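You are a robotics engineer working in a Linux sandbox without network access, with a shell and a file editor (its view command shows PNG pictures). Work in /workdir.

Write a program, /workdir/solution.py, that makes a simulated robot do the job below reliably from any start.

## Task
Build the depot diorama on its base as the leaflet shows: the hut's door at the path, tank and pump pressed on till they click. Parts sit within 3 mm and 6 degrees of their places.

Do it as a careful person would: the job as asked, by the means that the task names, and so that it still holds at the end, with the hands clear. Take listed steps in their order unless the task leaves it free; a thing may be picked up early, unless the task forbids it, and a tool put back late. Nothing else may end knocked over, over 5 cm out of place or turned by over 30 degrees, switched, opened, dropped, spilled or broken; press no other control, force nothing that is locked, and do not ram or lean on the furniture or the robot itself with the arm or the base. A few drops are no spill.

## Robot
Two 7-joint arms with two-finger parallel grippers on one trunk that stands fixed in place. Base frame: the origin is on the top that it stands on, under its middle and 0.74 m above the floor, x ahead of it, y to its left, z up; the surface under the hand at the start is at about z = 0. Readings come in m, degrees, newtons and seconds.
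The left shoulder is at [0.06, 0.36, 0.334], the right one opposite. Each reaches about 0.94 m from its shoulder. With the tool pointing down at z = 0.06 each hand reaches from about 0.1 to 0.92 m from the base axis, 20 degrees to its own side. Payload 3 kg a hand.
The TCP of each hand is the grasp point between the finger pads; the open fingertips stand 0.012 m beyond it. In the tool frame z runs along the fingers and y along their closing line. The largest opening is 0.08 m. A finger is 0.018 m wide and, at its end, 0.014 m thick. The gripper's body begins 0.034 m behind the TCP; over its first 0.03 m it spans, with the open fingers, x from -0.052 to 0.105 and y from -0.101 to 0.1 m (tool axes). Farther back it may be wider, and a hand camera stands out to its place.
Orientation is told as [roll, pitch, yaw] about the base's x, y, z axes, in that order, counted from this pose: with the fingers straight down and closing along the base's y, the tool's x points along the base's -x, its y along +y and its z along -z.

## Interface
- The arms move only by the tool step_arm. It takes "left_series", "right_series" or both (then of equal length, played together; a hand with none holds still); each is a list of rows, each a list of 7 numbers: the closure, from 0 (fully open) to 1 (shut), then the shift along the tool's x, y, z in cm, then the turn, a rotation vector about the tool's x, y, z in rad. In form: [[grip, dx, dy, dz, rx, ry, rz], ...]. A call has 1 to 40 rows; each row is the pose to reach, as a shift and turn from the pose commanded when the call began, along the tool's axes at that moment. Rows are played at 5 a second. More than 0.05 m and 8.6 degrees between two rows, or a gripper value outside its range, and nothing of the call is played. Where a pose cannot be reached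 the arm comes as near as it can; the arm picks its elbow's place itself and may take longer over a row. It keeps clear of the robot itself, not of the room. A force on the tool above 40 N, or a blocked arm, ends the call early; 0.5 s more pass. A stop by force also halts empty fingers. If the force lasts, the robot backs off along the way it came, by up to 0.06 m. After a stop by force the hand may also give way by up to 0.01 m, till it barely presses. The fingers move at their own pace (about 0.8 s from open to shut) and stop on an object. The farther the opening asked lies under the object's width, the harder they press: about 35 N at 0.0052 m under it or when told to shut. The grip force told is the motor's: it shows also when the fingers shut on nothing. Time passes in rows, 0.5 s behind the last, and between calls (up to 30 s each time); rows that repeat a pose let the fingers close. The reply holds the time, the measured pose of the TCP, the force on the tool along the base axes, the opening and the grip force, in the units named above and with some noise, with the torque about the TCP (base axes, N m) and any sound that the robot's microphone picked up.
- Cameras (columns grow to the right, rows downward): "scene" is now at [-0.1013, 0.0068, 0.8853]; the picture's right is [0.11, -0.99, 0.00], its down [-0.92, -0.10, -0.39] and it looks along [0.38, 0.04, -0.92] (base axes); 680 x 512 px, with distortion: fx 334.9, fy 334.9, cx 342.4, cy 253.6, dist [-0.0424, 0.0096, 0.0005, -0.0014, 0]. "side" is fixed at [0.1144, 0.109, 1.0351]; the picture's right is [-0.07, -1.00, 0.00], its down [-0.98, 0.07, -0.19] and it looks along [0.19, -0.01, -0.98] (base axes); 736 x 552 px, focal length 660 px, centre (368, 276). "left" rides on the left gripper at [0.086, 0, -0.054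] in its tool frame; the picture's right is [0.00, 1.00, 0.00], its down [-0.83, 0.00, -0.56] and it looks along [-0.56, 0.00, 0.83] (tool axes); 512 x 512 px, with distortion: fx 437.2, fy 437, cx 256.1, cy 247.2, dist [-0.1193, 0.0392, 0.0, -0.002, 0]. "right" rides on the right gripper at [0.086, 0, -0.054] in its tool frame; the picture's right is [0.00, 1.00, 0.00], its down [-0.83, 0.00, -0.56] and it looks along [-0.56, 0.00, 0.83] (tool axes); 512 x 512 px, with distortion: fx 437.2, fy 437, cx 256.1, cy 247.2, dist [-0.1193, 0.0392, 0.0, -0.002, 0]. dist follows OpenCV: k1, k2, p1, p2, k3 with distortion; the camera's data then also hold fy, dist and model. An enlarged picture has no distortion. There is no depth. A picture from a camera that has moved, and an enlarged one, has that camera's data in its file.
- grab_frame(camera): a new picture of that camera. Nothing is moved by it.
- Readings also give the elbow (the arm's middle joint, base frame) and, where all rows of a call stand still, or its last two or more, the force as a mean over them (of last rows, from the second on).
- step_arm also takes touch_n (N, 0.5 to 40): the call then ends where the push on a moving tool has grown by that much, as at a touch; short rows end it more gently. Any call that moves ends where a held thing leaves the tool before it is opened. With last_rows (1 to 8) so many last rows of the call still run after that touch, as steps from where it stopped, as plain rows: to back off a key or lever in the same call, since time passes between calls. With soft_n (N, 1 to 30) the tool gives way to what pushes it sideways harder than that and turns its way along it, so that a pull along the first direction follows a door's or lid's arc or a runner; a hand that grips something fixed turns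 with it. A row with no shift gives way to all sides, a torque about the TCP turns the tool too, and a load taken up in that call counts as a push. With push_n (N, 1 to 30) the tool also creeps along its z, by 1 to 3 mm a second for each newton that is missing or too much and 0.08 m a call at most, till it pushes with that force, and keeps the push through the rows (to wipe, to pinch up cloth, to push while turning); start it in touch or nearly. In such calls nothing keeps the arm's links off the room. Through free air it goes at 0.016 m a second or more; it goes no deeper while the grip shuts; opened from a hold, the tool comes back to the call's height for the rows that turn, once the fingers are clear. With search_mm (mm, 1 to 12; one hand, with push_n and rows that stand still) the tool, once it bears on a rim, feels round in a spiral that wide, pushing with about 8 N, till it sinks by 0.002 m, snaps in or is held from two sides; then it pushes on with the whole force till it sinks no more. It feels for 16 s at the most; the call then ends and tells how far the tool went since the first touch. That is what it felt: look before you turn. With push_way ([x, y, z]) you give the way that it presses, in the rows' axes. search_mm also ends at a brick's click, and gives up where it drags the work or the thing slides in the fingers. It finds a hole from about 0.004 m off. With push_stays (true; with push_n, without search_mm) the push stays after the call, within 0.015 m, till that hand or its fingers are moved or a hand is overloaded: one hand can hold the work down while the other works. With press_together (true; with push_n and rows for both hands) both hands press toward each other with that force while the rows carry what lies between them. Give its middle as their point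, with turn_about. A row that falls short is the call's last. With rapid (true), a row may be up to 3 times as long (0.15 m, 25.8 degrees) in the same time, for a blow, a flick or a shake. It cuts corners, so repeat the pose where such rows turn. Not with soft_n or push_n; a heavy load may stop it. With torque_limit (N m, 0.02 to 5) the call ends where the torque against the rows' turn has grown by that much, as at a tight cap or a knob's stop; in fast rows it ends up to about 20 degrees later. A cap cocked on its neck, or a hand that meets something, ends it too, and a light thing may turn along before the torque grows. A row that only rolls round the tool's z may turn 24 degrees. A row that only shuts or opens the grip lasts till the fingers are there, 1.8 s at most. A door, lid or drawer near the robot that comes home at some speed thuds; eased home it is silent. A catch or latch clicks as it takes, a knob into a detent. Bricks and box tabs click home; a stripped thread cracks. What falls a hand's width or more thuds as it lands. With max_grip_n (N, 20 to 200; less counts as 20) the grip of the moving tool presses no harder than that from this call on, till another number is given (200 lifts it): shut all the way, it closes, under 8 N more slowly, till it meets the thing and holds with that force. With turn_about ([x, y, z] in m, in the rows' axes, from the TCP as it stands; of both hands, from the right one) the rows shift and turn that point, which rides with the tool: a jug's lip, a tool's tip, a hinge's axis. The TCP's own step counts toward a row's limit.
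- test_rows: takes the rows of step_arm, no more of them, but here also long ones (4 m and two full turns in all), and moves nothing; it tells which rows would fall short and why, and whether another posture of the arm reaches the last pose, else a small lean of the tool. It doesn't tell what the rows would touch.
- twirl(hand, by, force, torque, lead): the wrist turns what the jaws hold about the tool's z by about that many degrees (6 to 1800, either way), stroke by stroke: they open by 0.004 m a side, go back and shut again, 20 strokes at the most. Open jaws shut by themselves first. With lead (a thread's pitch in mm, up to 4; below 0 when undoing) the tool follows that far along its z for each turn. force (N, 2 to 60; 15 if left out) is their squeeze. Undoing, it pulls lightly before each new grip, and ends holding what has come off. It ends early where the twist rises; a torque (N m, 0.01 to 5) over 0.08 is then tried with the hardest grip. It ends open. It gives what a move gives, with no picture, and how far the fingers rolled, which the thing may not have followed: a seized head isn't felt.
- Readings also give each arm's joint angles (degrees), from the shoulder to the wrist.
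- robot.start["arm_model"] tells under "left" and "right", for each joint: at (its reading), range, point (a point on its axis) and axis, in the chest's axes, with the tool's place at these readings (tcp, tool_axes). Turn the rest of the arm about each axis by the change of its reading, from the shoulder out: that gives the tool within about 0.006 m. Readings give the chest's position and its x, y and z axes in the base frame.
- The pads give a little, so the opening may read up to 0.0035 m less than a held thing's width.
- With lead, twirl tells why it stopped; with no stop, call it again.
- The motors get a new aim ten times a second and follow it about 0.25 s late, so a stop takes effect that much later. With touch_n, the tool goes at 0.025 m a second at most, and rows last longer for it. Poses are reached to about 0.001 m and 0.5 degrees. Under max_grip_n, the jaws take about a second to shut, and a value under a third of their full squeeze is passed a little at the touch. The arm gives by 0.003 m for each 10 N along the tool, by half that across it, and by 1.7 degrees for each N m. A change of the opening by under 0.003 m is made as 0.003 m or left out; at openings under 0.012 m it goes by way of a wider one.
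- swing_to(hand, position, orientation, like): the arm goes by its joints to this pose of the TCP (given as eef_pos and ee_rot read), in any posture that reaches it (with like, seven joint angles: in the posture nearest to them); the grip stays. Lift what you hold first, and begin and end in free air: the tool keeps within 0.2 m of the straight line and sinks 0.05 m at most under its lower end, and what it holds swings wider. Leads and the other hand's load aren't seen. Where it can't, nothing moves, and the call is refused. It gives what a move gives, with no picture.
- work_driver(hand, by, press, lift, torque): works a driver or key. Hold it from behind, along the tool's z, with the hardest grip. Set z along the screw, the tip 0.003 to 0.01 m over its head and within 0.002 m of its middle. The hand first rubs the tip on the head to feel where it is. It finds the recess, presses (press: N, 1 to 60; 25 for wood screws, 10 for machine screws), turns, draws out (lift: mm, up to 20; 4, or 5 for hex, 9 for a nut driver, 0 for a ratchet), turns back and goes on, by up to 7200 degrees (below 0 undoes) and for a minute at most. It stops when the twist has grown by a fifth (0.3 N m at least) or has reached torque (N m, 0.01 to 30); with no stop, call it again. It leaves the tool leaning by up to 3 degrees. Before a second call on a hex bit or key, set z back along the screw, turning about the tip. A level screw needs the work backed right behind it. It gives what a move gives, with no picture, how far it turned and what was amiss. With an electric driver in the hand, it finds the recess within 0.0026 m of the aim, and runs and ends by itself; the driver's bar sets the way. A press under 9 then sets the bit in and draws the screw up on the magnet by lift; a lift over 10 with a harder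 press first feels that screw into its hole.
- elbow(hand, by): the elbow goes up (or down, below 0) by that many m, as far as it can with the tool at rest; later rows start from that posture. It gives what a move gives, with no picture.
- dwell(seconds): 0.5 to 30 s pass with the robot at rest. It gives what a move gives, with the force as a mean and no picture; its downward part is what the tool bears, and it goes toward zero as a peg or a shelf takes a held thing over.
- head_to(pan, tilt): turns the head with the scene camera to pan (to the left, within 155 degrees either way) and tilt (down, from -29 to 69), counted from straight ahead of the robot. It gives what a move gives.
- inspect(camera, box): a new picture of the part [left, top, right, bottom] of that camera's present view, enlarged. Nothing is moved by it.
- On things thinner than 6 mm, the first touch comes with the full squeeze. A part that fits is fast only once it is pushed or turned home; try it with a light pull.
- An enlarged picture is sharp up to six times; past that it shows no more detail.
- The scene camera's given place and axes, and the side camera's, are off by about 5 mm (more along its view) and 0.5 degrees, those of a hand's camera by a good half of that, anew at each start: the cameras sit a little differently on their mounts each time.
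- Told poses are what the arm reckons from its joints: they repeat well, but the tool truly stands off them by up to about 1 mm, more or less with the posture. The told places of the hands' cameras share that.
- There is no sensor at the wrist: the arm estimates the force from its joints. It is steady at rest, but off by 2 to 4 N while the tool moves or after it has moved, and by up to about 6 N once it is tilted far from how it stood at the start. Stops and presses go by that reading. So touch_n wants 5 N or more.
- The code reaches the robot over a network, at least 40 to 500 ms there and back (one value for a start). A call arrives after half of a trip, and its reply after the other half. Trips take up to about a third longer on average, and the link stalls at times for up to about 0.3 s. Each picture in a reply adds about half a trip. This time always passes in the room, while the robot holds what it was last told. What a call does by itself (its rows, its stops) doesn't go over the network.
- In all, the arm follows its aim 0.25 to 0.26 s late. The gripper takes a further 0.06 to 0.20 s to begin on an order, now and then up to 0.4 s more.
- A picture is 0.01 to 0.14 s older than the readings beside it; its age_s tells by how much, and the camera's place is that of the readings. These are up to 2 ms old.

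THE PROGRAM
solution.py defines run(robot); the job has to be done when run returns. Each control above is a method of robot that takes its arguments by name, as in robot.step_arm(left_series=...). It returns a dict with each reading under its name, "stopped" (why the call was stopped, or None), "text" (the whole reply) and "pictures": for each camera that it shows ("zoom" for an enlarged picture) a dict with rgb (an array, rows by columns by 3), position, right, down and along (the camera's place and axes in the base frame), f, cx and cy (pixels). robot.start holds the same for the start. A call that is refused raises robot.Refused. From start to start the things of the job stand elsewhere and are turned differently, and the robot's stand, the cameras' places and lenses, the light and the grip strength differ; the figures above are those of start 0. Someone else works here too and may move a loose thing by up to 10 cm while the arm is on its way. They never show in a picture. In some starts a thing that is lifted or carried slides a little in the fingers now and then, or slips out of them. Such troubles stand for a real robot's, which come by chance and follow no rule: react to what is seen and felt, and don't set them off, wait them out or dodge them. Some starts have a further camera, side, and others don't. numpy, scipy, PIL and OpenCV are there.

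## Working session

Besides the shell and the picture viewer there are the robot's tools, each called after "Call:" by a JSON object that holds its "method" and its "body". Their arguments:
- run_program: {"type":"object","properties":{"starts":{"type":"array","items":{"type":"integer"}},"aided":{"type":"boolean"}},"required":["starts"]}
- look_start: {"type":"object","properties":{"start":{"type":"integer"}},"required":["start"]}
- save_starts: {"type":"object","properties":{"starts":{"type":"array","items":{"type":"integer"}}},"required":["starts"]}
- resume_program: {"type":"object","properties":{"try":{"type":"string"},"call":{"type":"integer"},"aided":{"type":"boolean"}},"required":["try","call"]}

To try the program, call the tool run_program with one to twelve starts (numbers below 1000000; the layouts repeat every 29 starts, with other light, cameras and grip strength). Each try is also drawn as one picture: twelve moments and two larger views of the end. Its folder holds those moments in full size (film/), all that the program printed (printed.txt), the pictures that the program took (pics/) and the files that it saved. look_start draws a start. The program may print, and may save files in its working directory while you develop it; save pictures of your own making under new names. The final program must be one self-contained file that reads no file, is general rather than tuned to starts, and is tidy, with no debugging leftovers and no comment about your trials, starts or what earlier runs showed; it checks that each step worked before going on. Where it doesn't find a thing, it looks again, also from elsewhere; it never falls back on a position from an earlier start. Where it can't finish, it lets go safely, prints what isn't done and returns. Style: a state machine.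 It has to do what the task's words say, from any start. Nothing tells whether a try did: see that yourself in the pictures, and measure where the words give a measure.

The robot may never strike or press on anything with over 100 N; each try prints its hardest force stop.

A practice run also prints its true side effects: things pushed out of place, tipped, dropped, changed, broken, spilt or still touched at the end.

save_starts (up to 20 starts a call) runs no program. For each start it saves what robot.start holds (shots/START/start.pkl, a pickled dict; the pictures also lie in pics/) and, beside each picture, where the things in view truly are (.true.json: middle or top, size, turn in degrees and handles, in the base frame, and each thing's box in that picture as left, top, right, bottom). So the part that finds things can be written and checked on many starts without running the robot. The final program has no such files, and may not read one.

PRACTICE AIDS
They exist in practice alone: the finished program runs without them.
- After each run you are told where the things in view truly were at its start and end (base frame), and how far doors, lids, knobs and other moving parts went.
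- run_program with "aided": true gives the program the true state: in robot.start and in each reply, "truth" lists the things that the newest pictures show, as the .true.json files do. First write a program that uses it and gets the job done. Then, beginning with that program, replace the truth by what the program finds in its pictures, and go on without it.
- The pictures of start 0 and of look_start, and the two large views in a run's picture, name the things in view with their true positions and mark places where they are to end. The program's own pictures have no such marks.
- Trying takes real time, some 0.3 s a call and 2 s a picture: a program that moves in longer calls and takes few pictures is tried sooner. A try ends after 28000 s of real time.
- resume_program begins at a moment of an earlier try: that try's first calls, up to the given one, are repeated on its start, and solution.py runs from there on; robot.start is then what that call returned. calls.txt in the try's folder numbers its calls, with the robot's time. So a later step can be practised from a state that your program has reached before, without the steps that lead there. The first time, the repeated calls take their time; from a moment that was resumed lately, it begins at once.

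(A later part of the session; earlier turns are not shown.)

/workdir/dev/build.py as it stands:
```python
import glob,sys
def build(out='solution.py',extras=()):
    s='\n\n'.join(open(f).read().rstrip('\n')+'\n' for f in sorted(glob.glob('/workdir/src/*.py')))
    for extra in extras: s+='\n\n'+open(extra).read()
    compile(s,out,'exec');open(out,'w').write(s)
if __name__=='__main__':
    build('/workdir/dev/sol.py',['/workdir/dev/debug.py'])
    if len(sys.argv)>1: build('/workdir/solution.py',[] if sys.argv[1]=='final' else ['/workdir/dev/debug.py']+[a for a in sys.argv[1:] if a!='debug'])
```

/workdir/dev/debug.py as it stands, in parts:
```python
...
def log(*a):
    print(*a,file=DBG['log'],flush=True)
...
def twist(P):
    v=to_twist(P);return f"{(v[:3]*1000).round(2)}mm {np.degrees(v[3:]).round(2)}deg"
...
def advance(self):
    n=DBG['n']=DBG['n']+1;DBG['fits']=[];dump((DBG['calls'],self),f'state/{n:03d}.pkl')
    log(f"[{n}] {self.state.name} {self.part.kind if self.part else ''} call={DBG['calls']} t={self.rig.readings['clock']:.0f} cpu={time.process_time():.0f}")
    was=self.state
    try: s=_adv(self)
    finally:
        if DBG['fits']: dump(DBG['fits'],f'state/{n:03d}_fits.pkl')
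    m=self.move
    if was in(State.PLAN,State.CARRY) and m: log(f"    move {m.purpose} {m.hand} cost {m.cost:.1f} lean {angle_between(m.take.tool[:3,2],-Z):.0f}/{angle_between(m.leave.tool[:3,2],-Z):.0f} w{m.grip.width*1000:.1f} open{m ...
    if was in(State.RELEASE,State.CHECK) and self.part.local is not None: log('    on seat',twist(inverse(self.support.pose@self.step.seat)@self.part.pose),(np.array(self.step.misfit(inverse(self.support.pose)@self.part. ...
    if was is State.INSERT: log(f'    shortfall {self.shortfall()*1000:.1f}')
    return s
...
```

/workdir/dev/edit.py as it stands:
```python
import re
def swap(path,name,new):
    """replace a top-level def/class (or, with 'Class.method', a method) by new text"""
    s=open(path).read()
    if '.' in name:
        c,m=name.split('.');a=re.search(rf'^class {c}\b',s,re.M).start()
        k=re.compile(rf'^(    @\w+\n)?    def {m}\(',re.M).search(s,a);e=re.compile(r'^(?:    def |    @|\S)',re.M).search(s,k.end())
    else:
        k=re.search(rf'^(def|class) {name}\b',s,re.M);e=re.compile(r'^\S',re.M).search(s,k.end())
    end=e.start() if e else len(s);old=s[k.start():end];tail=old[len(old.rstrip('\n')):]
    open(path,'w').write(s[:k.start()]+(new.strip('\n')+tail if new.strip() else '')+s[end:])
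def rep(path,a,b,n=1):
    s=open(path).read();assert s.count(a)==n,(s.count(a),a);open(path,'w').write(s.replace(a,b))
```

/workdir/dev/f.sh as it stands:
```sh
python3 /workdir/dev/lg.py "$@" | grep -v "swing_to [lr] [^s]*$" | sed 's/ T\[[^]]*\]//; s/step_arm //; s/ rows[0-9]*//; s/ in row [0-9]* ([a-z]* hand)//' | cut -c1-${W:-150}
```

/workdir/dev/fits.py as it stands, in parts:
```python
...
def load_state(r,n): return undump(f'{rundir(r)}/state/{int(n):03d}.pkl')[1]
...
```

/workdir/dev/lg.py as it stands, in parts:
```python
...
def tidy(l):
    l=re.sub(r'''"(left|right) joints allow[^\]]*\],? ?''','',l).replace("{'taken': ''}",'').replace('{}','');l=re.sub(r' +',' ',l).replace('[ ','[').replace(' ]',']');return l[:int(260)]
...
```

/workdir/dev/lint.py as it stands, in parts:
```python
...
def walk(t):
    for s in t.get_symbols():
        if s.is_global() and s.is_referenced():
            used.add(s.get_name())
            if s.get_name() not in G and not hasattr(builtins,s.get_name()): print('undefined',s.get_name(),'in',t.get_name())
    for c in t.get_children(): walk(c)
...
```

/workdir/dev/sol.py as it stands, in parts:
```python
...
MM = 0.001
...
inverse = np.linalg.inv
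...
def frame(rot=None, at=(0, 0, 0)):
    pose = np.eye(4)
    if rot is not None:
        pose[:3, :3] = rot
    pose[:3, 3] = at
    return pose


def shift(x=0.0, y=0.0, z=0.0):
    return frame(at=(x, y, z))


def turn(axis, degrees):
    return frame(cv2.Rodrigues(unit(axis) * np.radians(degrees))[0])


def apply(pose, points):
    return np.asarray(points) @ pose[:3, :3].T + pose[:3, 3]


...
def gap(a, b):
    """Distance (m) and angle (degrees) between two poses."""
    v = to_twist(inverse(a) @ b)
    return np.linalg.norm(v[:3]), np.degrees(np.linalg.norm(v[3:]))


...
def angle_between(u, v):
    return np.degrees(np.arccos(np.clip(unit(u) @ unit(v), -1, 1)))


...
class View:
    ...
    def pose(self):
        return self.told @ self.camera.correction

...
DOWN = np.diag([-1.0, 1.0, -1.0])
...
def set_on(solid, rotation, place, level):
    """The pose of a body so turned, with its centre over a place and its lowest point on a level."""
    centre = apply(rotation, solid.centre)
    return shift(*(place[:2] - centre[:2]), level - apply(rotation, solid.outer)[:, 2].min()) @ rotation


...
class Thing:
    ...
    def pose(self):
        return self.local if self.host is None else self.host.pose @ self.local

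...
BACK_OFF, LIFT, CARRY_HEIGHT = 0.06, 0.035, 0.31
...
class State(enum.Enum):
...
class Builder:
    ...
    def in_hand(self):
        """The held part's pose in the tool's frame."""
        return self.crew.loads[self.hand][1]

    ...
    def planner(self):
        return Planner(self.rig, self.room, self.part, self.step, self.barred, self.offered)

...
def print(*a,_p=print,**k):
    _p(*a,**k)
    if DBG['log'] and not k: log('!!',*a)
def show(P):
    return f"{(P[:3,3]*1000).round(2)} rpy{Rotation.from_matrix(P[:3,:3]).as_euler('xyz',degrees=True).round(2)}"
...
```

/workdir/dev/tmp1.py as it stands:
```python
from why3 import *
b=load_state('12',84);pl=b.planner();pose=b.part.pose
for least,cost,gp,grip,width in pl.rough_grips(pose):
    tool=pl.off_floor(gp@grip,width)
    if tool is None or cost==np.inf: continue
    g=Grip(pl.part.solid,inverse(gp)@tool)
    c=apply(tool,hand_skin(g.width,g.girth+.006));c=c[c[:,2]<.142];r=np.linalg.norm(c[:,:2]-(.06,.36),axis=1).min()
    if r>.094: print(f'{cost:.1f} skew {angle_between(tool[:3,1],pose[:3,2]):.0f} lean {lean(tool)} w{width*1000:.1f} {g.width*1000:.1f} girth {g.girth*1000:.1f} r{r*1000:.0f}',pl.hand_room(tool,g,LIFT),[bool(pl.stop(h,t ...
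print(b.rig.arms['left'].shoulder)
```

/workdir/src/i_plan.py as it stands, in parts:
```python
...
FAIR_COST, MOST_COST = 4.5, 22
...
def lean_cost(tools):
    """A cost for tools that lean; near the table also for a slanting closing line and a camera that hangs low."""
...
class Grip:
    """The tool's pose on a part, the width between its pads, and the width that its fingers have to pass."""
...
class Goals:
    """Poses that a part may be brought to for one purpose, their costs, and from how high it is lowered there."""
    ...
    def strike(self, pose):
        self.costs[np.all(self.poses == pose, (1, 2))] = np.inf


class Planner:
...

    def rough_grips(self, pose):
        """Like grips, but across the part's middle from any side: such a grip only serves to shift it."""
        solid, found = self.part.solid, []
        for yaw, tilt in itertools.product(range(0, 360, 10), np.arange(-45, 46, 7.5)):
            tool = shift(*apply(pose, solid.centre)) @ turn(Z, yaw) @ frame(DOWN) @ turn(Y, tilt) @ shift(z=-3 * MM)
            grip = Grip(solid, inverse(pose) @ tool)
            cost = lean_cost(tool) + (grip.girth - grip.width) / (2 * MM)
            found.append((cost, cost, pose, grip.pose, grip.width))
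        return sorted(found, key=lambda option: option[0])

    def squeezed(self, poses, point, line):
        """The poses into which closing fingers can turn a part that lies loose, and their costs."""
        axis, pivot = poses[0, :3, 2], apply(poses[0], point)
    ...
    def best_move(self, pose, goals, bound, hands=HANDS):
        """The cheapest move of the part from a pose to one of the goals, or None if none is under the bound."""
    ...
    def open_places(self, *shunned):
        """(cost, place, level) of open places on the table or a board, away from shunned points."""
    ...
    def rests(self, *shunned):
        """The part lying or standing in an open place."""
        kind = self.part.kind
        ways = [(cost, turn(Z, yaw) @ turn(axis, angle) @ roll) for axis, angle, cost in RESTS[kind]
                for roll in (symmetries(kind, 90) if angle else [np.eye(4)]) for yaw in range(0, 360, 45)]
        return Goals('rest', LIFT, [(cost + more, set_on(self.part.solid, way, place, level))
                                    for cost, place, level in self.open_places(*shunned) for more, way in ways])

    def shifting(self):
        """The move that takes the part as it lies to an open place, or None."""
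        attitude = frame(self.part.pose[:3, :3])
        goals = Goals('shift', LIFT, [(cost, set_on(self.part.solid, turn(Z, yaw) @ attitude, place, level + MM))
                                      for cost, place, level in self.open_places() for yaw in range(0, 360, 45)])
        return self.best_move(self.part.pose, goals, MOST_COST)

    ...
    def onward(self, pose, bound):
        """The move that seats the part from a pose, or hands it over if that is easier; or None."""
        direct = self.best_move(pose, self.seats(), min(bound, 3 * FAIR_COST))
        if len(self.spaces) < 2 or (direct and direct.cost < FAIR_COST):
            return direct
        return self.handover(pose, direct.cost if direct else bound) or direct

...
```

```bash
cd /workdir && cat > dev/tmp0.py <<'EOF'
from edit import *
P='/workdir/src/i_plan.py'
swap(P,'Planner.rough_grips','''
    def rough_grips(self, pose):
        """Like grips, but across the part's middle from any side: such a grip only serves to shift it."""
        solid, found = self.part.solid, []
        middle, tilts = shift(*apply(pose, solid.centre)), (-26, -20, -12, 0, 12, 24, 35, 44)
        for yaw, aside, tilt in itertools.product(range(0, 360, 10), range(-15, 16, 5), tilts):
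            tool = middle @ turn(Z, yaw) @ frame(DOWN, aside * MM * X) @ turn(Y, tilt) @ shift(z=-3 * MM)
            grip = Grip(solid, inverse(pose) @ tool)
            cost = lean_cost(tool) + (grip.girth - grip.width) / (2 * MM) + abs(aside) / 10
            found += [(cost, cost, pose, grip.pose, grip.width)] * bool(grip.width > 4 * MM)
        return sorted(found, key=lambda option: option[0])
''')
EOF
python3 dev/tmp0.py && python3 dev/build.py; cd dev; sed -i 's/r>.094/r>.103/' tmp1.py; cat >> tmp1.py <<'EOF'
t=time.time();m=pl.shifting();print(time.time()-t)
if m: print(m.purpose,m.hand,m.cost,show(m.take.tool),m.take.opening,m.grip.width,show(m.grip.pose),show(m.goal),angle_between(m.take.tool[:3,1],b.part.pose[:3,2]))
EOF
python3 tmp1.py | tail -22
```

```text
2.0 skew 7 lean -20 w53.1 53.2 girth 53.2 r111 (np.float64(0.06519836403238798), np.float64(0.7251791471190009)) [True, True]
2.0 skew 27 lean -20 w47.5 47.5 girth 47.5 r108 (np.float64(0.059538790345251655), np.float64(1.0504979738423779)) [True, True]
2.0 skew 37 lean -26 w45.0 45.0 girth 46.4 r107 (np.float64(0.05835707328745905), np.float64(1.1126925717398242)) [False, True]
2.1 skew 47 lean -26 w41.1 41.1 girth 41.1 r110 (np.float64(0.05313708997755512), np.float64(0.7674879849627194)) [True, True]
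2.1 skew 37 lean -26 w45.0 45.0 girth 45.0 r112 (np.float64(0.057021924356085316), np.float64(0.5698387487255464)) [False, True]
2.1 skew 33 lean -26 w54.0 54.0 girth 54.0 r104 None [False, False]
2.2 skew 3 lean -20 w50.6 50.6 girth 51.1 r108 (np.float64(0.06306342039534774), np.float64(0.9904358730272798)) [True, True]
2.2 skew 7 lean -26 w53.1 53.2 girth 53.2 r118 (np.float64(0.06519836403238795), np.float64(0.43393460503993364)) [False, True]
2.2 skew 27 lean -26 w47.5 47.5 girth 47.5 r115 (np.float64(0.05953879034525168), np.float64(0.43393460503993364)) [False, True]
2.2 skew 13 lean -26 w52.7 52.8 girth 53.9 r108 (np.float64(0.06592881489404123), np.float64(1.1452058983975006)) [False, True]
2.3 skew 3 lean -26 w50.6 50.7 girth 51.1 r115 (np.float64(0.06306342039534778), np.float64(0.4339346050399328)) [False, True]
3.0 skew 13 lean -20 w49.7 49.7 girth 51.7 r106 (np.float64(0.0637372052074688), np.float64(1.3237569393626898)) [True, True]
3.2 skew 23 lean -20 w51.8 50.9 girth 54.5 r104 (np.float64(0.06650954196628374), np.float64(1.2863273927752912)) [True, True]
3.4 skew 13 lean -26 w49.7 50.1 girth 51.8 r112 (np.float64(0.0638357436260052), np.float64(1.1452058983975006)) [False, True]
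4.0 skew 23 lean -26 w50.9 50.9 girth 54.5 r110 None [False, False]
4.4 skew 17 lean -20 w49.8 49.9 girth 54.8 r111 (np.float64(0.06675274767516898), np.float64(0.745481484178271)) [True, True]
4.6 skew 17 lean -26 w49.9 49.9 girth 54.8 r118 (np.float64(0.06675274767516898), np.float64(0.4339346050399322)) [False, True]
5.0 skew 27 lean -20 w47.5 47.6 girth 54.7 r103 None [False, False]
5.2 skew 27 lean -26 w47.6 48.7 girth 54.7 r110 (np.float64(0.06670591999507171), np.float64(0.8201451987390778)) [False, True]
[0.06 0.36 0.33]
1.6055681705474854
shift right 5.777413479943221 [119.49 232.46  15.08] rpy[180.  20. -70.] 0.06675274767516899 0.054752747675168995 [-4.65 10.36 28.89] rpy[ 97.65 -15.63  70.85] [104.57 130.75  11.29] rpy[ -52.88   87.3  -105.63] 17.357373034387905
```

```bash
cd /workdir && cat > dev/tmp0.py <<'EOF'
from edit import *
P='/workdir/src/i_plan.py'
rep(P,"range(-15, 16, 5)","range(-10, 11, 5)")
swap(P,'Planner.shifting','')
swap(P,'Planner.plan','''
    def by_way_of(self, goals, rival=None):
        """A move to one of the goals from which the part goes on more easily than by a rival move, else that one."""
        fallback, bound = rival, rival.cost if rival else MOST_COST + FAIR_COST
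        for _ in range(4):
            move = self.best_move(self.part.pose, goals, bound - FAIR_COST)
            if move is None or self.onward(move.goal, bound - move.cost):
                return move or fallback
            fallback = fallback or move
            goals.strike(move.goal)
        return fallback

    def plan(self):
        """The next move for the part, or None."""
        best = self.onward(self.part.pose, MOST_COST)
        if len(self.spaces) < 2 or (best and best.cost < 2 * FAIR_COST):
            return best
        return self.by_way_of(self.rests(), best)

    def shifting(self):
        """The move that takes the part as it lies to an open place, or None."""
        attitude = frame(self.part.pose[:3, :3])
        choices = [(cost, set_on(self.part.solid, turn(Z, yaw) @ attitude, place, level + MM))
                   for cost, place, level in self.open_places() for yaw in range(0, 360, 45)]
        return self.by_way_of(Goals('shift', LIFT, choices))
''')
EOF
python3 dev/tmp0.py && python3 dev/build.py debug; cd dev; cat > tmp1.py <<'EOF'
from why3 import *
b=load_state('12',84);pl=b.planner()
t=time.time();m=pl.shifting();print(time.time()-t)
if m: print(m.purpose,m.hand,m.cost,show(m.take.tool),show(m.goal));n=pl.onward(m.goal,22);print(n.purpose,n.cost)
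b=load_state('11',5);print(len(walk(b.room,b.move.goal)),[gap(p,q)[0].round(3) for w in [walk(b.room,b.move.goal)] for p,q in zip(w,w[1:])])
EOF
python3 tmp1.py | sed 's/np.float64//g'; python3 lint.py; cat lg.py
```

```text
3.533419370651245
shift right 5.777413479943221 [119.49 232.46  15.08] rpy[180.  20. -70.] [104.57 130.75  11.29] rpy[ -52.88   87.3  -105.63]
offer 5.127419324329377
17 [(0.014), (0.018), (0.015), (0.018), (0.015), (0.018), (0.015), (0.018), (0.015), (0.018), (0.015), (0.018), (0.015), (0.018), (0.015), (0.008)]
unused globals ['_']
unused attrs []
long lines 15 of 2639
"""python3 dev/lg.py RUN [a-b] : short log (states, troubles) or the full log of states a..b"""
import sys,re,glob
def rundir(r): return glob.glob(f'/workdir/runs/*{r}')[-1] if 'start' in r else sorted(glob.glob(f'/workdir/runs/*_start{r}'))[-1]
L=open(rundir(sys.argv[1])+'/log.txt').read().split('\n')
def tidy(l):
    l=re.sub(r'''"(left|right) joints allow[^\]]*\],? ?''','',l).replace("{'taken': ''}",'').replace('{}','');l=re.sub(r' +',' ',l).replace('[ ','[').replace(' ]',']');return l[:int(260)]
if len(sys.argv)>2:
    for rg in sys.argv[2:]:
        a,b=map(int,(rg+'-'+rg).split('-')[:2]);n=0
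        for l in L:
            m=re.match(r'\[(\d+)\]',l);n=int(m[1]) if m else n
            if a<=n<=b and 'grab_frame' not in l: print(tidy(l))
else:
    out='';n=0
    for l in L:
        m=re.match(r'\[(\d+)\] (\w+) (.*) call=(\d+) t=(\d+)',l)
        if m:
            n=m[1]
            if m[2]=='LOCATE' and last=='CHOOSE' or m[2] in('INSPECT','FINISH'): out+=f'\n[{n}] t={m[5]} {m[3] or m[2]}:'
            if m[2] in('PRESS','REST','OFFER'): out+=f' {m[2]}[{n}]'
            last=m[2]
        elif l.startswith('!!'): out+=f" ![{n}]{l.split(': ',1)[-1][:60]}"
        elif 'REFUSED' in l: out+=f' R[{n}]'
        elif 'search_mm' in l: out+=' S'
        elif 'click' in l: out+=' click'
        elif l.startswith('    shortfall'): out+=' sf'+l.split()[1]
        elif l.startswith('    move') and last=='PLAN': w=l.split();out+=f' {w[2][0]}{w[4]}/{w[6]}'
        elif l.startswith('    on seat') and last=='CHECK': out+=' '+tidy(l.split('deg')[1]).replace('True','').replace('False','unfelt')
        elif 'Error' in l: out+='\n'+l
    print(out)
```

```bash
cd /workdir && cat > dev/tmp0.py <<'EOF'
from edit import *
D='/workdir/dev/debug.py';G='/workdir/dev/lg.py'
rep(D,"    was=self.state\n","    was=self.state;held=self.in_hand if was is State.WITNESS else None\n")
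rep(D,"    if was is State.INSERT:","    if was is State.WITNESS and self.crew.loads[self.hand]: log('    witness',twist(self.in_hand@inverse(held)),'foot',((self.in_hand-held)[:3,3]*1000).round(1))\n    if was is State.INSERT:")
rep(G,"        elif 'REFUSED' in l","        elif l.startswith('    witness'): out+=f' W[{n}]'+tidy(l.split('foot')[1]).strip()\n        elif 'REFUSED' in l")
rep(G,"('PRESS','REST','OFFER')","('PRESS','REST','OFFER','SLIDE')")
EOF
python3 dev/tmp0.py && python3 dev/build.py debug
```

```text
(no output)
```

Call:
{"method": "run_program", "body": {"starts": [11,12,13,14]}}

```text
start 11: the program ran to its end; ended at 1209 s after 684 calls; force stops 1, the hardest at 46 N; side effects: none; picture: runs/019_start11/film.png
truly, at the start (base frame, m): diorama base middle [0.27, 0.298, 0.034], turned -92.0 degrees; door wall middle [0.298, 0.592, 0.036], turned -88.0 degrees; window wall middle [0.402, 0.596, 0.036], turned -88.0 degrees; end wall middle [0.246, 0.59, 0.036], turned -88.0 degrees; end wall middle [0.35, 0.594, 0.036], turned -88.0 degrees; stove pipe middle [0.195, -0.133, 0.006], turned -169.0 degrees; tower trestle middle [0.108, 0.088, 0.048], turned 99.0 degrees; telegraph pole middle [0.447, 0.107, 0.078], turned -85.0 degrees; fir tree middle [0.458, -0.017, 0.071], turned 19.0 degrees; picket fence middle [0.205, 0.072, 0.033], turned -85.0 degrees; picket fence middle [0.265, 0.077, 0.033], turned -85.0 degrees; water tank middle [0.325, -0.027, 0.029], turned 179.0 degrees; fuel pump middle [0.225, -0.039, 0.017], turned 108.0 degrees; diorama leaflet middle [0.567, 0.377, 0.133], turned -85.0 degrees; hut parts board middle [0.276, 0.591, 0.011], turned -88.0 degrees; yard parts board middle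 [0.33, 0.045, 0.012], turned -85.0 degrees
truly, at the end (base frame, m): diorama base middle [0.284, 0.306, 0.034], turned -82.0 degrees; door wall middle [0.367, 0.362, 0.051], turned 100.0 degrees; window wall middle [0.35, 0.378, 0.052], turned 98.0 degrees; end wall middle [0.31, 0.423, 0.052], turned -172.0 degrees; end wall middle [0.324, 0.324, 0.052], turned -172.0 degrees; stove pipe middle [0.195, -0.133, 0.006], turned -169.0 degrees; tower trestle middle [0.349, 0.253, 0.058], turned 98.0 degrees; telegraph pole middle [0.449, 0.109, 0.078], turned -85.0 degrees; fir tree middle [0.293, 0.202, 0.073], turned 88.0 degrees; picket fence middle [0.204, 0.292, 0.035], turned 98.0 degrees; picket fence middle [0.216, 0.204, 0.035], turned -82.0 degrees; water tank middle [0.349, 0.253, 0.115], turned -150.0 degrees; fuel pump middle [0.26, 0.274, 0.05], turned 174.0 degrees
he trestle is not in its seat.
Could not ease it in and push it home: the tree does not go in.
Could not bring it to its goal: the pole sits badly in the fingers.
Could not bring it to its goal: the pole sits badly in the fingers.
Could not bring it to its goal: the pole sits badly in the fingers.
Could not bring it to its goal: the pole sits badly in the fingers.
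Could not bring it to its goal: the pole sits badly in the fingers.
Could not bring it to its goal: the pole sits badly in the fingers.
Could not bring it to its goal: the pole sits badly in the fingers.
Could not bring it to its goal: the pole sits badly in the fingers.
Could not bring it to its goal: the pole sits badly in the fingers.
Could not bring it to its goal: the pole sits badly in the fingers.
Could not bring it to its goal: the pole sits badly in the fingers.
Could not go to the part and check that it is still there: the door wall is gone from its place.
Could not go to the part and check that it is still there: the door wall is gone from its place.
Could not go to the part and check that it is still there: the door wall is gone from its place.
Could not bring it to its goal: there is no clear way for the left arm.
Could not bring it to its goal: there is no clear way for the left arm.
Could not bring it to its goal: there is no clear way for the left arm.
Could not bring it to its goal: there is no clear way for the left arm.
Could not bring it to its goal: there is no clear way for the left arm.
Could not bring it to its goal: the door wall sits badly in the fingers.
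Could not bring it to its goal: the door wall sits badly in the fingers.
Could not bring it to its goal: the door wall sits badly in the fingers.
Could not bring it to its goal: the pole sits badly in the fingers.
Could not bring it to its goal: the pole sits badly in the fingers.
Could not bring it to its goal: the pole sits badly in the fingers.
Could not bring it to its goal: the pole sits badly in the fingers.
Could not bring it to its goal: the pole sits badly in the fingers.
Could not bring it to its goal: the pole sits badly in the fingers.
Could not bring it to its goal: the pole sits badly in the fingers.
Could not bring it to its goal: the pole sits badly in the fingers.
Could not bring it to its goal: the pole sits badly in the fingers.
Could not bring it to its goal: the pole sits badly in the fingers.
Could not bring it to its goal: the pole sits badly in the fingers.
Not done: door wall, roof, pipe, pole.

start 12: the program ran to its end; ended at 1834 s after 823 calls; force stops 1, the hardest at 50 N; side effects: none; picture: runs/019_start12/film.png
truly, at the start (base frame, m): diorama base middle [0.229, 0.581, 0.034], turned -162.0 degrees; door wall middle [0.324, 0.836, 0.036], turned -87.0 degrees; window wall middle [0.427, 0.842, 0.036], turned -87.0 degrees; end wall middle [0.272, 0.833, 0.036], turned -87.0 degrees; end wall middle [0.375, 0.839, 0.036], turned -87.0 degrees; hut roof middle [0.111, 0.87, 0.028], turned 61.0 degrees; stove pipe middle [0.239, 0.134, 0.006], turned -76.0 degrees; tower trestle middle [0.471, 0.174, 0.048], turned -60.0 degrees; telegraph pole middle [0.467, 0.364, 0.078], turned -86.0 degrees; fir tree middle [0.434, 0.266, 0.071], turned -86.0 degrees; picket fence middle [0.224, 0.332, 0.033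], turned -86.0 degrees; picket fence middle [0.284, 0.337, 0.033], turned -86.0 degrees; water tank middle [0.346, 0.275, 0.029], turned 74.0 degrees; fuel pump middle [0.115, 0.243, 0.009], turned 128.0 degrees; nose case middle [0.462, 0.007, 0.024], turned -86.0 degrees; engine cylinder middle [0.457, -0.089, 0.024], turned -86.0 degrees
truly, at the end (base frame, m): diorama base middle [0.229, 0.581, 0.034], turned -162.0 degrees; door wall middle [0.291, 0.593, 0.052], turned 18.0 degrees; window wall middle [0.312, 0.528, 0.052], turned -162.0 degrees; end wall middle [0.349, 0.575, 0.052], turned -72.0 degrees; end wall middle [0.254, 0.544, 0.052], turned -72.0 degrees; hut roof middle [0.301, 0.561, 0.097], turned 18.0 degrees; stove pipe middle [0.301, 0.561, 0.128], turned -73.0 degrees; tower trestle middle [0.187, 0.508, 0.058], turned 108.0 degrees; telegraph pole middle [0.329, 0.649, 0.08], turned -162.0 degrees; fir tree middle [0.12, 0.132, 0.019], turned -4.0 degrees; picket fence middle [0.202, 0.658, 0.035], turned 18.0 degrees; picket fence middle [0.117, 0.631, 0.035], turned 18.0 degrees; water tank middle [0.187, 0.508, 0.115], turned -121.0 degrees; fuel pump middle [0.194, 0.599, 0.05], turned -122.0 degrees
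Could not ease it in and push it home: the trestle is not in its seat.
solution.py:2285: UserWarning: Gimbal lock detected. Setting third angle to zero since it is not possible to uniquely determine all angles.
  self.state = self.advance()
Could not grip it and lift it: the fingers did not close on the tree.
Could not go to the part and check that it is still there: the tree is gone from its place.
Not done: tree.

start 13: the program ran to its end; ended at 958 s after 554 calls; force stops 3, the hardest at 103 N; side effects: none; picture: runs/019_start13/film.png
truly, at the start (base frame, m): diorama base middle [0.298, 0.296, 0.034], turned -89.0 degrees; door wall middle [0.273, 0.576, 0.036], turned -82.0 degrees; window wall middle [0.376, 0.59, 0.036], turned -82.0 degrees; end wall middle [0.222, 0.569, 0.036], turned -82.0 degrees; end wall middle [0.325, 0.583, 0.036], turned -82.0 degrees; hut roof middle [0.13, 0.515, 0.032], turned -70.0 degrees; stove pipe middle [0.086, 0.225, 0.006], turned 128.0 degrees; tower trestle middle [0.044, 0.119, 0.048], turned 54.0 degrees; telegraph pole middle [0.447, 0.105, 0.078], turned -84.0 degrees; fir tree middle [0.552, 0.056, 0.063], turned 136.0 degrees; picket fence middle [0.206, 0.067, 0.033], turned -84.0 degrees; picket fence middle [0.266, 0.073, 0.033], turned -84.0 degrees; water tank middle [0.338, -0.022, 0.029], turned 161.0 degrees; fuel pump middle [0.275, -0.017, 0.034], turned -84.0 degrees; diorama leaflet middle [0.573, 0.358, 0.133], turned -84.0 degrees; yard parts board middle [0.331, 0.041, 0.012], turned -84.0 degrees
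truly, at the end (base frame, m): diorama base middle [0.298, 0.297, 0.034], turned -89.0 degrees; door wall middle [0.306, 0.352, 0.073], turned 95.0 degrees; window wall middle [0.373, 0.36, 0.052], turned -88.0 degrees; end wall middle [0.338, 0.409, 0.052], turned -179.0 degrees; end wall middle [0.34, 0.309, 0.052], turned -179.0 degrees; hut roof middle [0.13, 0.515, 0.032], turned -70.0 degrees; stove pipe middle [0.086, 0.225, 0.006], turned 128.0 degrees; tower trestle middle [0.356, 0.236, 0.058], turned -89.0 degrees; telegraph pole middle [0.262, 0.412, 0.08], turned 91.0 degrees; fir tree middle [0.295, 0.193, 0.073], turned -156.0 degrees; picket fence middle [0.217, 0.293, 0.035], turned 91.0 degrees; picket fence middle [0.219, 0.203, 0.035], turned -89.0 degrees; water tank middle [0.356, 0.236, 0.115], turned 57.0 degrees; fuel pump middle [0.271, 0.268, 0.05], turned -145.0 degrees
Could not line it up with its seat: the door wall may have slid in the fingers.
Could not bring it to its goal: the door wall sits badly in the fingers.
Could not bring it to its goal: the door wall sits badly in the fingers.
Could not bring it to its goal: the door wall sits badly in the fingers.
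Could not bring it to its goal: the door wall sits badly in the fingers.
Could not bring it to its goal: the door wall sits badly in the fingers.
Could not bring it to its goal: the door wall sits badly in the fingers.
Could not bring it to its goal: the door wall sits badly in the fingers.
Could not bring it to its goal: the door wall sits badly in the fingers.
Could not bring it to its goal: the door wall sits badly in the fingers.
Could not bring it to its goal: the door wall sits badly in the fingers.
Could not bring it to its goal: stopped (right hand): the held thing left the tool; the commanded pose is now the measured one.
Could not see the part and the base from near by: the door wall is nowhere to be seen.
Could not see the part and the base from near by: the door wall is not where it was seen.
Could not see the part and the base from near by: the door wall is nowhere to be seen.
Not done: door wall, roof, pipe.

start 14: the program ran to its end; ended at 870 s after 541 calls; force stops 0; side effects: none; picture: runs/019_start14/film.png
truly, at the start (base frame, m): diorama base middle [0.375, 0.165, 0.034], turned -83.0 degrees; door wall middle [0.358, 0.416, 0.036], turned -86.0 degrees; window wall middle [0.461, 0.423, 0.036], turned -86.0 degrees; end wall middle [0.306, 0.413, 0.036], turned -86.0 degrees; end wall middle [0.409, 0.42, 0.036], turned -86.0 degrees; hut roof middle [0.16, 0.146, 0.024], turned -20.0 degrees; stove pipe middle [0.179, -0.239, 0.006], turned -172.0 degrees; tower trestle middle [0.145, 0.03, 0.048], turned -159.0 degrees; telegraph pole middle [0.428, -0.065, 0.078], turned -87.0 degrees; fir tree middle [0.616, -0.118, 0.063], turned -44.0 degrees; picket fence middle [0.185, -0.09, 0.033], turned -87.0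 degrees; picket fence middle [0.244, -0.087, 0.033], turned -87.0 degrees; water tank middle [0.37, -0.171, 0.029], turned -114.0 degrees; fuel pump middle [0.267, -0.19, 0.017], turned -130.0 degrees; diorama leaflet middle [0.618, 0.168, 0.133], turned -86.0 degrees; nose case middle [0.482, -0.41, 0.024], turned -86.0 degrees
truly, at the end (base frame, m): diorama base middle [0.375, 0.165, 0.034], turned -83.0 degrees; door wall middle [0.375, 0.228, 0.052], turned 97.0 degrees; window wall middle [0.443, 0.236, 0.052], turned -83.0 degrees; end wall middle [0.403, 0.281, 0.052], turned -173.0 degrees; end wall middle [0.415, 0.182, 0.052], turned 7.0 degrees; hut roof middle [0.409, 0.232, 0.097], turned 97.0 degrees; stove pipe middle [0.41, 0.232, 0.128], turned -137.0 degrees; tower trestle middle [0.438, 0.11, 0.058], turned -83.0 degrees; telegraph pole middle [0.327, 0.276, 0.08], turned -83.0 degrees; fir tree middle [0.381, 0.061, 0.073], turned 176.0 degrees; picket fence middle [0.293, 0.153, 0.035], turned -83.0 degrees; picket fence middle [0.305, 0.064, 0.035], turned -83.0 degrees; water tank middle [0.438, 0.11, 0.115], turned 123.0 degrees; fuel pump middle [0.35, 0.134, 0.05], turned 54.0 degrees
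Could not ease it in and push it home: the pipe is not in its seat.
The diorama is built.
```

```bash
cd /workdir && for s in 11 13 12 14; do python3 dev/lg.py $s | cut -c1-210 | grep "W\[\|!\|SLIDE"; echo; done
```

```text
 SLIDE[5] ![5]the base met something.
[31] t=217 LOCATE: l2.1/30/30 ![35]stopped (left hand): the held thing left the tool; the comma l2.5/15/15 sf-0.2  [0.4 -0.3 1.] 
[48] t=288 LOCATE: l3.4/15/15 ![50]the door wall is gone from its place. l3.7/15/15 ![54]the door wall is gone from its place. ![56]the door wall is nowhere to be seen. l4.4/15/15 ![60]the door wall is gone fro
[67] t=531 LOCATE: r0.6/0/0 ![74]the trestle is not in its seat. sf2.6 W[78][-0.2 -0.5 0.3] sf0.3  [0.1 -0.6 1.] 
[97] t=674 LOCATE: l4.6/18/38 W[103][1.5 0.4 -1.] OFFER[106] r1.7/45/0 sf-0.6  [0.2 0. 0.6] 
[117] t=768 LOCATE: r0.2/0/0 W[123][-1.5 0.4 0.6] S ![127]the tree does not go in. sf15.4 W[131][-0.7 -0. 0.4] sf1.2  [0.4 0.6 0.5] 
[139] t=872 LOCATE: r3.1/30/30 ![143]the pole sits badly in the fingers. ![145]the pole sits badly in the fingers. ![147]the pole sits badly in the fingers. ![149]the pole sits badly in the fingers. ![151]the p
[188] t=990 LOCATE: l3.3/15/15 ![190]the door wall is gone from its place. l3.7/15/15 ![194]the door wall is gone from its place. l4.3/15/15 ![198]the door wall is gone from its place. l4.4/1/0 R[204] R[204] R[
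[221] t=1150 LOCATE: r3.1/30/30 ![225]the pole sits badly in the fingers. ![227]the pole sits badly in the fingers. ![229]the pole sits badly in the fingers. ![231]the pole sits badly in the fingers. ![233]the 
[251] t=1199 FINISH: ![251]door wall, roof, pipe, pole.

[37] t=168 LOCATE: l4.3/15/15 R[41] R[41] R[41] ![43]the door wall may have slid in the fingers. W[47][-7.3 0. 8.6] ![48]the door wall sits badly in the fingers. ![50]the door wall sits badly in the fingers. ![
[91] t=361 LOCATE: r1.1/0/0 ![95]stopped (right hand): the held thing left the tool; the comm r1.1/0/0 sf-0.2  [0.3 0. 0.6] 
[108] t=427 LOCATE: r0.3/0/0 W[114][0.7 0. 0.] sf0.2  [0.4 0.3 1.1] 
[122] t=487 LOCATE: r2.7/23/22 W[128][-1.8 -0.3 0.6] sf0.9  [0.4 -0.1 0.3] 
[158] t=645 LOCATE: ![158]the door wall is nowhere to be seen. ![160]the door wall is not where it was seen. ![162]the door wall is nowhere to be seen.
[168] t=950 FINISH: ![168]door wall, roof, pipe.

[59] t=315 LOCATE: r5.3/17/30 OFFER[65] l3.3/91/23 W[71][0.2 -0.5 -0.5] sf-1.4  [0.4 -0.2 0.1] 
[79] t=450 LOCATE: l4.4/7/7 S ![86]the trestle is not in its seat. sf-2.0 W[90][-0.6 -0. 0.3] sf-0.5  [0.4 -0.3 0.1] 
[133] t=780 LOCATE: l8.6/59/60 ![136]the fingers did not close on the tree. l8.7/60/60 ![140]the tree is gone from its place. l5.8/17/17 REST[148] r2.5/2/2 REST[155] r2.4/5/6 REST[162] r2.9/16/17 R[167] REST[16
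[185] t=1160 LOCATE: l0.9/0/0 W[191][-0.3 0.2 -0.7] S sf0.4  [0.3 0.3 0.2] 
[281] t=1827 FINISH: ![281]tree.

[15] t=86 LOCATE: r1.1/8/7 W[21][0.2 0.3 -0.2] sf0.2  [0.5 -0.2 0.4] 
[62] t=291 LOCATE: l6.3/22/30 OFFER[68] r4.2/89/45 W[74][0.4 -0.1 -0.4] ![78]the pipe is not in its seat. sf-4.7 W[82][1.7 0.2 -0.8] sf-2.6  [0.1 -0.6 0.2] unfelt
[112] t=514 LOCATE: l7.6/24/23 W[116][-2.3 0.1 -1.3] REST[119] r4.8/8/53 OFFER[126] l2.8/57/15 sf-1.1  [0.5 -0. 0.2] 
[137] t=641 LOCATE: l0.9/0/0 W[143][2.2 0.6 -0.1] sf-1.2  [0.8 1.1 0.7] 
[151] t=700 LOCATE: r0.2/0/0 W[157][-1. -0. 0.6] sf-0.4  [0.2 0.4 0.3] 
[190] t=862 FINISH: ![190]!! The diorama is built.
```

```bash
cd /workdir && W=170 bash dev/f.sh 13 40-48 | grep -v "fit_held.*q=0.[0-5]" | head -60; grep -n "F\[" runs/019_start13/log.txt | grep -v "touch_n\|push_n" | grep "stopped\|force" | cut -c1-260; grep -n "stopped" runs/019_start13/log.txt | grep -v touch\  | cut -c1-260 | head
```

```text
[40] GRASP door wall call=97 t=178 cpu=45
 98 l [270.95 587.11 93.16] F[-1.1 -0.5 -0.4] o18.0 
 99 {'touch_n': 7} l [273.85 576.51 52.26] F[-1.7 -0.8 1.] o18.0 
 100 l [273.75 576.61 52.16] F[-1.8 0.5 0.1] o4.9 
 101 {'touch_n': 25} l [273.55 575.91 87.16] F[-1.1 -0.2 -1.6] o4.1 
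 fit#0 fit_held door wall q=0.80 n=139 d=[0.29 -2.62 -1.86] [0.08 0.29 -0.14]
[41] CARRY door wall call=102 t=186 cpu=45
 REFUSED swing_to swing_to was refused: it found no way there; nothing moved [-24. -25. -5. 155. -112. -7. -89.] [-30.3, -27.5, -5.4, 157.3, -71.8, 15.9, -45.7]
 REFUSED swing_to swing_to was refused: it found no way there; nothing moved [-24. -25. -4. 155. -112. -7. -89.] [-30.3, -27.5, -5.4, 157.3, -71.8, 15.9, -45.7]
 REFUSED swing_to swing_to was refused: it found no way there; nothing moved [-26. -26. -7. 158. -113. -7. -89.] [-30.3, -27.5, -5.4, 157.3, -71.8, 15.9, -45.7]
 move seat left cost 3.2 lean 15/15 w5.5 open17 grip [3.54 0.05 46.6] rpy[-180. -15.16 -179.78]
[42] EYE door wall call=114 t=202 cpu=46
 fit#0 fit_held door wall q=0.85 n=143 d=[0.06 -0.23 -1.08] [0.7 -0.14 -0.05]
 fit#1 fit_held door wall q=0.88 n=160 d=[-0.21 2.42 -9.07] [-0.62 -0.04 -0.01]
 fit#2 fit_held door wall q=0.88 n=160 d=[-0.27 4.22 -4.31] [-0.71 -0.05 -0.02]
 fit#3 fit_held door wall q=0.88 n=161 d=[-0.08 -3.22 -8.18] [-0.69 -0.04 -0.01]
 fit#4 fit_held door wall q=0.83 n=183 d=[-0.33 3.37 -7.37] [9.49 0.47 -0.22]
 fit#5 fit_held door wall q=0.88 n=158 d=[-0.16 0.22 -7.1] [-8.64 -0.25 -0.01]
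 fit#6 fit_held door wall q=0.88 n=158 d=[-0.3 5.75 -8.31] [7.32 0.16 -0.01]
 fit#7 follow base q=0.84 n=336 d=[-0.03 0.13 0.12] [-0.12 -0.06 0.01]
[43] AIM door wall call=115 t=202 cpu=46
 116 l [304.41 362.01 126.56] F[-1.2 -5. 12.8] o4.1 
 117 l [304.42 362.2 124.86] F[-1.2 -5.4 17.5] o4.1 
 118 l [304.61 363.5 123.66] F[0.5 -7.3 19.8] o4.1 
 120 inspect {'camera': 'left', 'box': [58, 98, 472, 512]} {'1.16 times; it has an f, cx and cy of its own': ''}
 fit#0 fit_held door wall q=0.81 n=329 d=[0.03 0.42 -0.88] [1.44 -0.07 0.09]
 fit#1 fit_held door wall q=0.88 n=358 d=[-0.21 3.8 -8.4] [2.1 -0.08 -0.07]
!! Could not line it up with its seat: the door wall may have slid in the fingers.
[44] RECOVER door wall call=120 t=207 cpu=46
 121 {'touch_n': 25} l [303.33 363.4 142.09] F[-0.8 -0.2 -2.3] o4.1 
[45] CARRY door wall call=121 t=209 cpu=46
 move seat left cost 5.3 lean 15/17 w5.6 open17 grip [4.11 0.05 48.42] rpy[179.72 -17.3 -179.75]
[46] EYE door wall call=127 t=222 cpu=47
 fit#0 fit_held door wall q=0.84 n=156 d=[-0.39 -0.52 -0.56] [-0.56 0.52 -0.03]
 fit#1 fit_held door wall q=0.90 n=170 d=[0.28 -3.02 -7.32] [-1.61 -0.22 -0.07]
[47] WITNESS door wall call=128 t=222 cpu=47
 134 inspect {'camera': 'right', 'box': [162, 142, 335, 315]} {'2.93 times; it has an f, cx and cy of its own': ''}
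 fit#0 side_views fingers q=0.61 n=206 d=[0.95 1.77 -2.12] [0.03 0.16 0.09]
 fit#2 fit_held door wall q=0.61 n=583 d=[0.43 -2.53 -4.43] [-1.96 -0.75 0.59]
 fit#3 fit_held door wall q=0.76 n=648 d=[0.1 -5.47 -4.61] [-1.65 -0.19 0.04]
 fit#4 fit_held door wall q=0.76 n=642 d=[-0.04 2. -8.6] [-1.65 -0.17 0.03]
 fit#6 fit_held door wall q=0.61 n=584 d=[0.37 -0.15 -2.25] [6.04 -0.55 0.69]
 fit#7 fit_held door wall q=0.76 n=667 d=[0.19 -7.15 -9.13] [-9.61 -0.41 0.]
 fit#8 fit_held door wall q=0.76 n=647 d=[-0.03 -0.05 0.] [-0.03 0.06 -0.02]
 witness [-5.98 -0.09 8.91]mm [-0.14 -1.65 -0.09]deg foot [-7.3 0. 8.6]
[48] CARRY door wall call=134 t=230 cpu=48
!! Could not bring it to its goal: the door wall sits badly in the fingers.
 move seat left cost 5.3 lean 15/17 w5.6 open17 grip [4.11 0.05 48.42] rpy[179.72 -17.3 -179.75]
590:  216 swing_to  r [284.51 -13.47 130.31] F[-1.2  0.8 -0.8] o0.0 dq20 stopped (right hand): the held thing left the tool {'stopped (right hand)': 'the held thing left the tool; the commanded pose is now the measured one'}
1131:  448 swing_to  l [579.07 455.3  415.97] F[-6.2  0.9 -2.1] o18.6 dq30 stopped (left hand): the force on the tool passed its limit at 87 N (the readings are from after the stop) {'stops so far': '1, the hardest at 87 N', 'stopped (left hand)': 'the force o
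1302:  529 swing_to  l [556.8  411.2  311.53] F[-0.6  0.9  0.1] o18.6 dq10 stopped (left hand): the force on the tool passed its limit at 103 N (the readings are from after the stop) {'stops so far': '2, the hardest at 103 N', 'stopped (left hand)': 'the force
1318:  545 swing_to  l [588.69 377.98 310.61] F[-0.3 -0.3  0.2] o18.6 dq11 stopped (left hand): the force on the tool passed its limit at 92 N (the readings are from after the stop) {'stops so far': '3, the hardest at 103 N', 'stopped (left hand)': 'the force 
590:  216 swing_to  r [284.51 -13.47 130.31] F[-1.2  0.8 -0.8] o0.0 dq20 stopped (right hand): the held thing left the tool {'stopped (right hand)': 'the held thing left the tool; the commanded pose is now the measured one'}
591:!! Could not bring it to its goal: stopped (right hand): the held thing left the tool; the commanded pose is now the measured one.
1131:  448 swing_to  l [579.07 455.3  415.97] F[-6.2  0.9 -2.1] o18.6 dq30 stopped (left hand): the force on the tool passed its limit at 87 N (the readings are from after the stop) {'stops so far': '1, the hardest at 87 N', 'stopped (left hand)': 'the force o
1302:  529 swing_to  l [556.8  411.2  311.53] F[-0.6  0.9  0.1] o18.6 dq10 stopped (left hand): the force on the tool passed its limit at 103 N (the readings are from after the stop) {'stops so far': '2, the hardest at 103 N', 'stopped (left hand)': 'the force
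1318:  545 swing_to  l [588.69 377.98 310.61] F[-0.3 -0.3  0.2] o18.6 dq11 stopped (left hand): the force on the tool passed its limit at 92 N (the readings are from after the stop) {'stops so far': '3, the hardest at 103 N', 'stopped (left hand)': 'the force 
```

```bash
cd /workdir && grep -n -B3 -A1 "passed its limit" runs/019_start1[123]/log.txt | grep -v "fit#\|grab_frame" | cut -c14-130; ls runs/019_start13/film; grep -n "^44[78]\b\|^52[89]\b" runs/019_start13/calls.txt | cut -c1-300
```

```text
t11/log.txt-372-[44] INSERT end wall call=137 t=277 cpu=100
t11/log.txt-373-  138 step_arm {'touch_n': 6} l [323.5  323.34 106.08] F[-1.8  3.1 -1.4] o5.1 rows6 T[-0.38  0.    0.
t11/log.txt-374-  139 step_arm {'touch_n': 10} l [323.7  323.64  68.28] F[ 0.4  2.2 -1.5] o5.1 rows14 T[-0.2   0.2   
t11/log.txt:375:  140 step_arm {'push_n': 12} l [323.9  323.64  68.08] F[-2.3  2.3 -1.7] o5.1 rows5 T[-0.22 -0.04  0.
t11/log.txt-376-    shortfall -0.2

t12/log.txt-605-  251 step_arm  l [174.14 504.4  108.35] F[-1.1  0.7  0.7] o45.2 rows3 T[ 0.   -0.01 -0.04]  
t12/log.txt-606-[86] INSERT trestle call=251 t=499 cpu=72
t12/log.txt-607-  252 step_arm {'touch_n': 6} l [174.15 505.1  105.75] F[-0.6  0.2  1.1] o45.2 rows6 T[ 0.02  0.01 -0
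t12/log.txt:608:  253 step_arm {'push_n': 12, 'search_mm': 2} l [173.05 503.79  89.15] F[2.1 0.6 2.5] o45.2 rows5 T[ 
t12/log.txt-609-  254 step_arm {'touch_n': 10} l [173.15 503.89  89.25] F[ 0.1 -0.2  1.4] o45.2 rows1 T[ 0.1   0.17 -

t13/log.txt-1129-  446 swing_to  l [466.15 778.01 352.34] F[ 1.5 -0.6 -0.8] o18.6 dq5  
t13/log.txt-1130-  447 swing_to  l [555.68 551.92 417.87] F[-0.3 -0.3 -0.6] o18.6 dq14  
t13/log.txt:1131:  448 swing_to  l [579.07 455.3  415.97] F[-6.2  0.9 -2.1] o18.6 dq30 stopped (left hand): the force
t13/log.txt-1132-  449 swing_to  l [420.78 770.97 344.94] F[-1.3 -0.7 -0.5] o18.6 dq7  {'stops so far': '1, the harde

t13/log.txt-1300-  527 swing_to  l [450.35  50.82 365.34] F[-0.3 -0.6  0.5] o18.6 dq0  {'stops so far': '1, the harde
t13/log.txt-1301-  528 swing_to  l [543.08 231.24 335.13] F[ 0.5  1.2 -1.6] o18.6 dq5  {'stops so far': '1, the harde
t13/log.txt:1302:  529 swing_to  l [556.8  411.2  311.53] F[-0.6  0.9  0.1] o18.6 dq10 stopped (left hand): the force
t13/log.txt-1303-  530 swing_to  l [485.3  403.6  454.73] F[ 0.8 -0.6 -0.3] o18.6 dq1  {'stops so far': '2, the harde

t13/log.txt-1316-  543 swing_to  l [331.07 776.95 365.52] F[ 1.  -0.1 -0.1] o18.6 dq1  {'stops so far': '2, the harde
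t13/log.txt-1317-  544 swing_to  l [531.62 572.39 332.71] F[-0.7  1.1  0. ] o18.6 dq3  {'stops so far': '2, the harde
t13/log.txt:1318:  545 swing_to  l [588.69 377.98 310.61] F[-0.3 -0.3  0.2] o18.6 dq11 stopped (left hand): the force
t13/log.txt-1319-  546 swing_to  l [566.49 377.78 356.71] F[ 0.1 -1.3 -1.2] o18.6 dq0  {'stops so far': '3, the harde
00_0s.png
01_35s.png
02_78s.png
03_127s.png
04_183s.png
05_254s.png
06_355s.png
07_490s.png
08_637s.png
09_763s.png
10_857s.png
11_958s.png
447:447 769.9 s swing_to
448:448 770.1 s grab_frame
528:528 913.2 s swing_to
529:529 914.8 s swing_to
```

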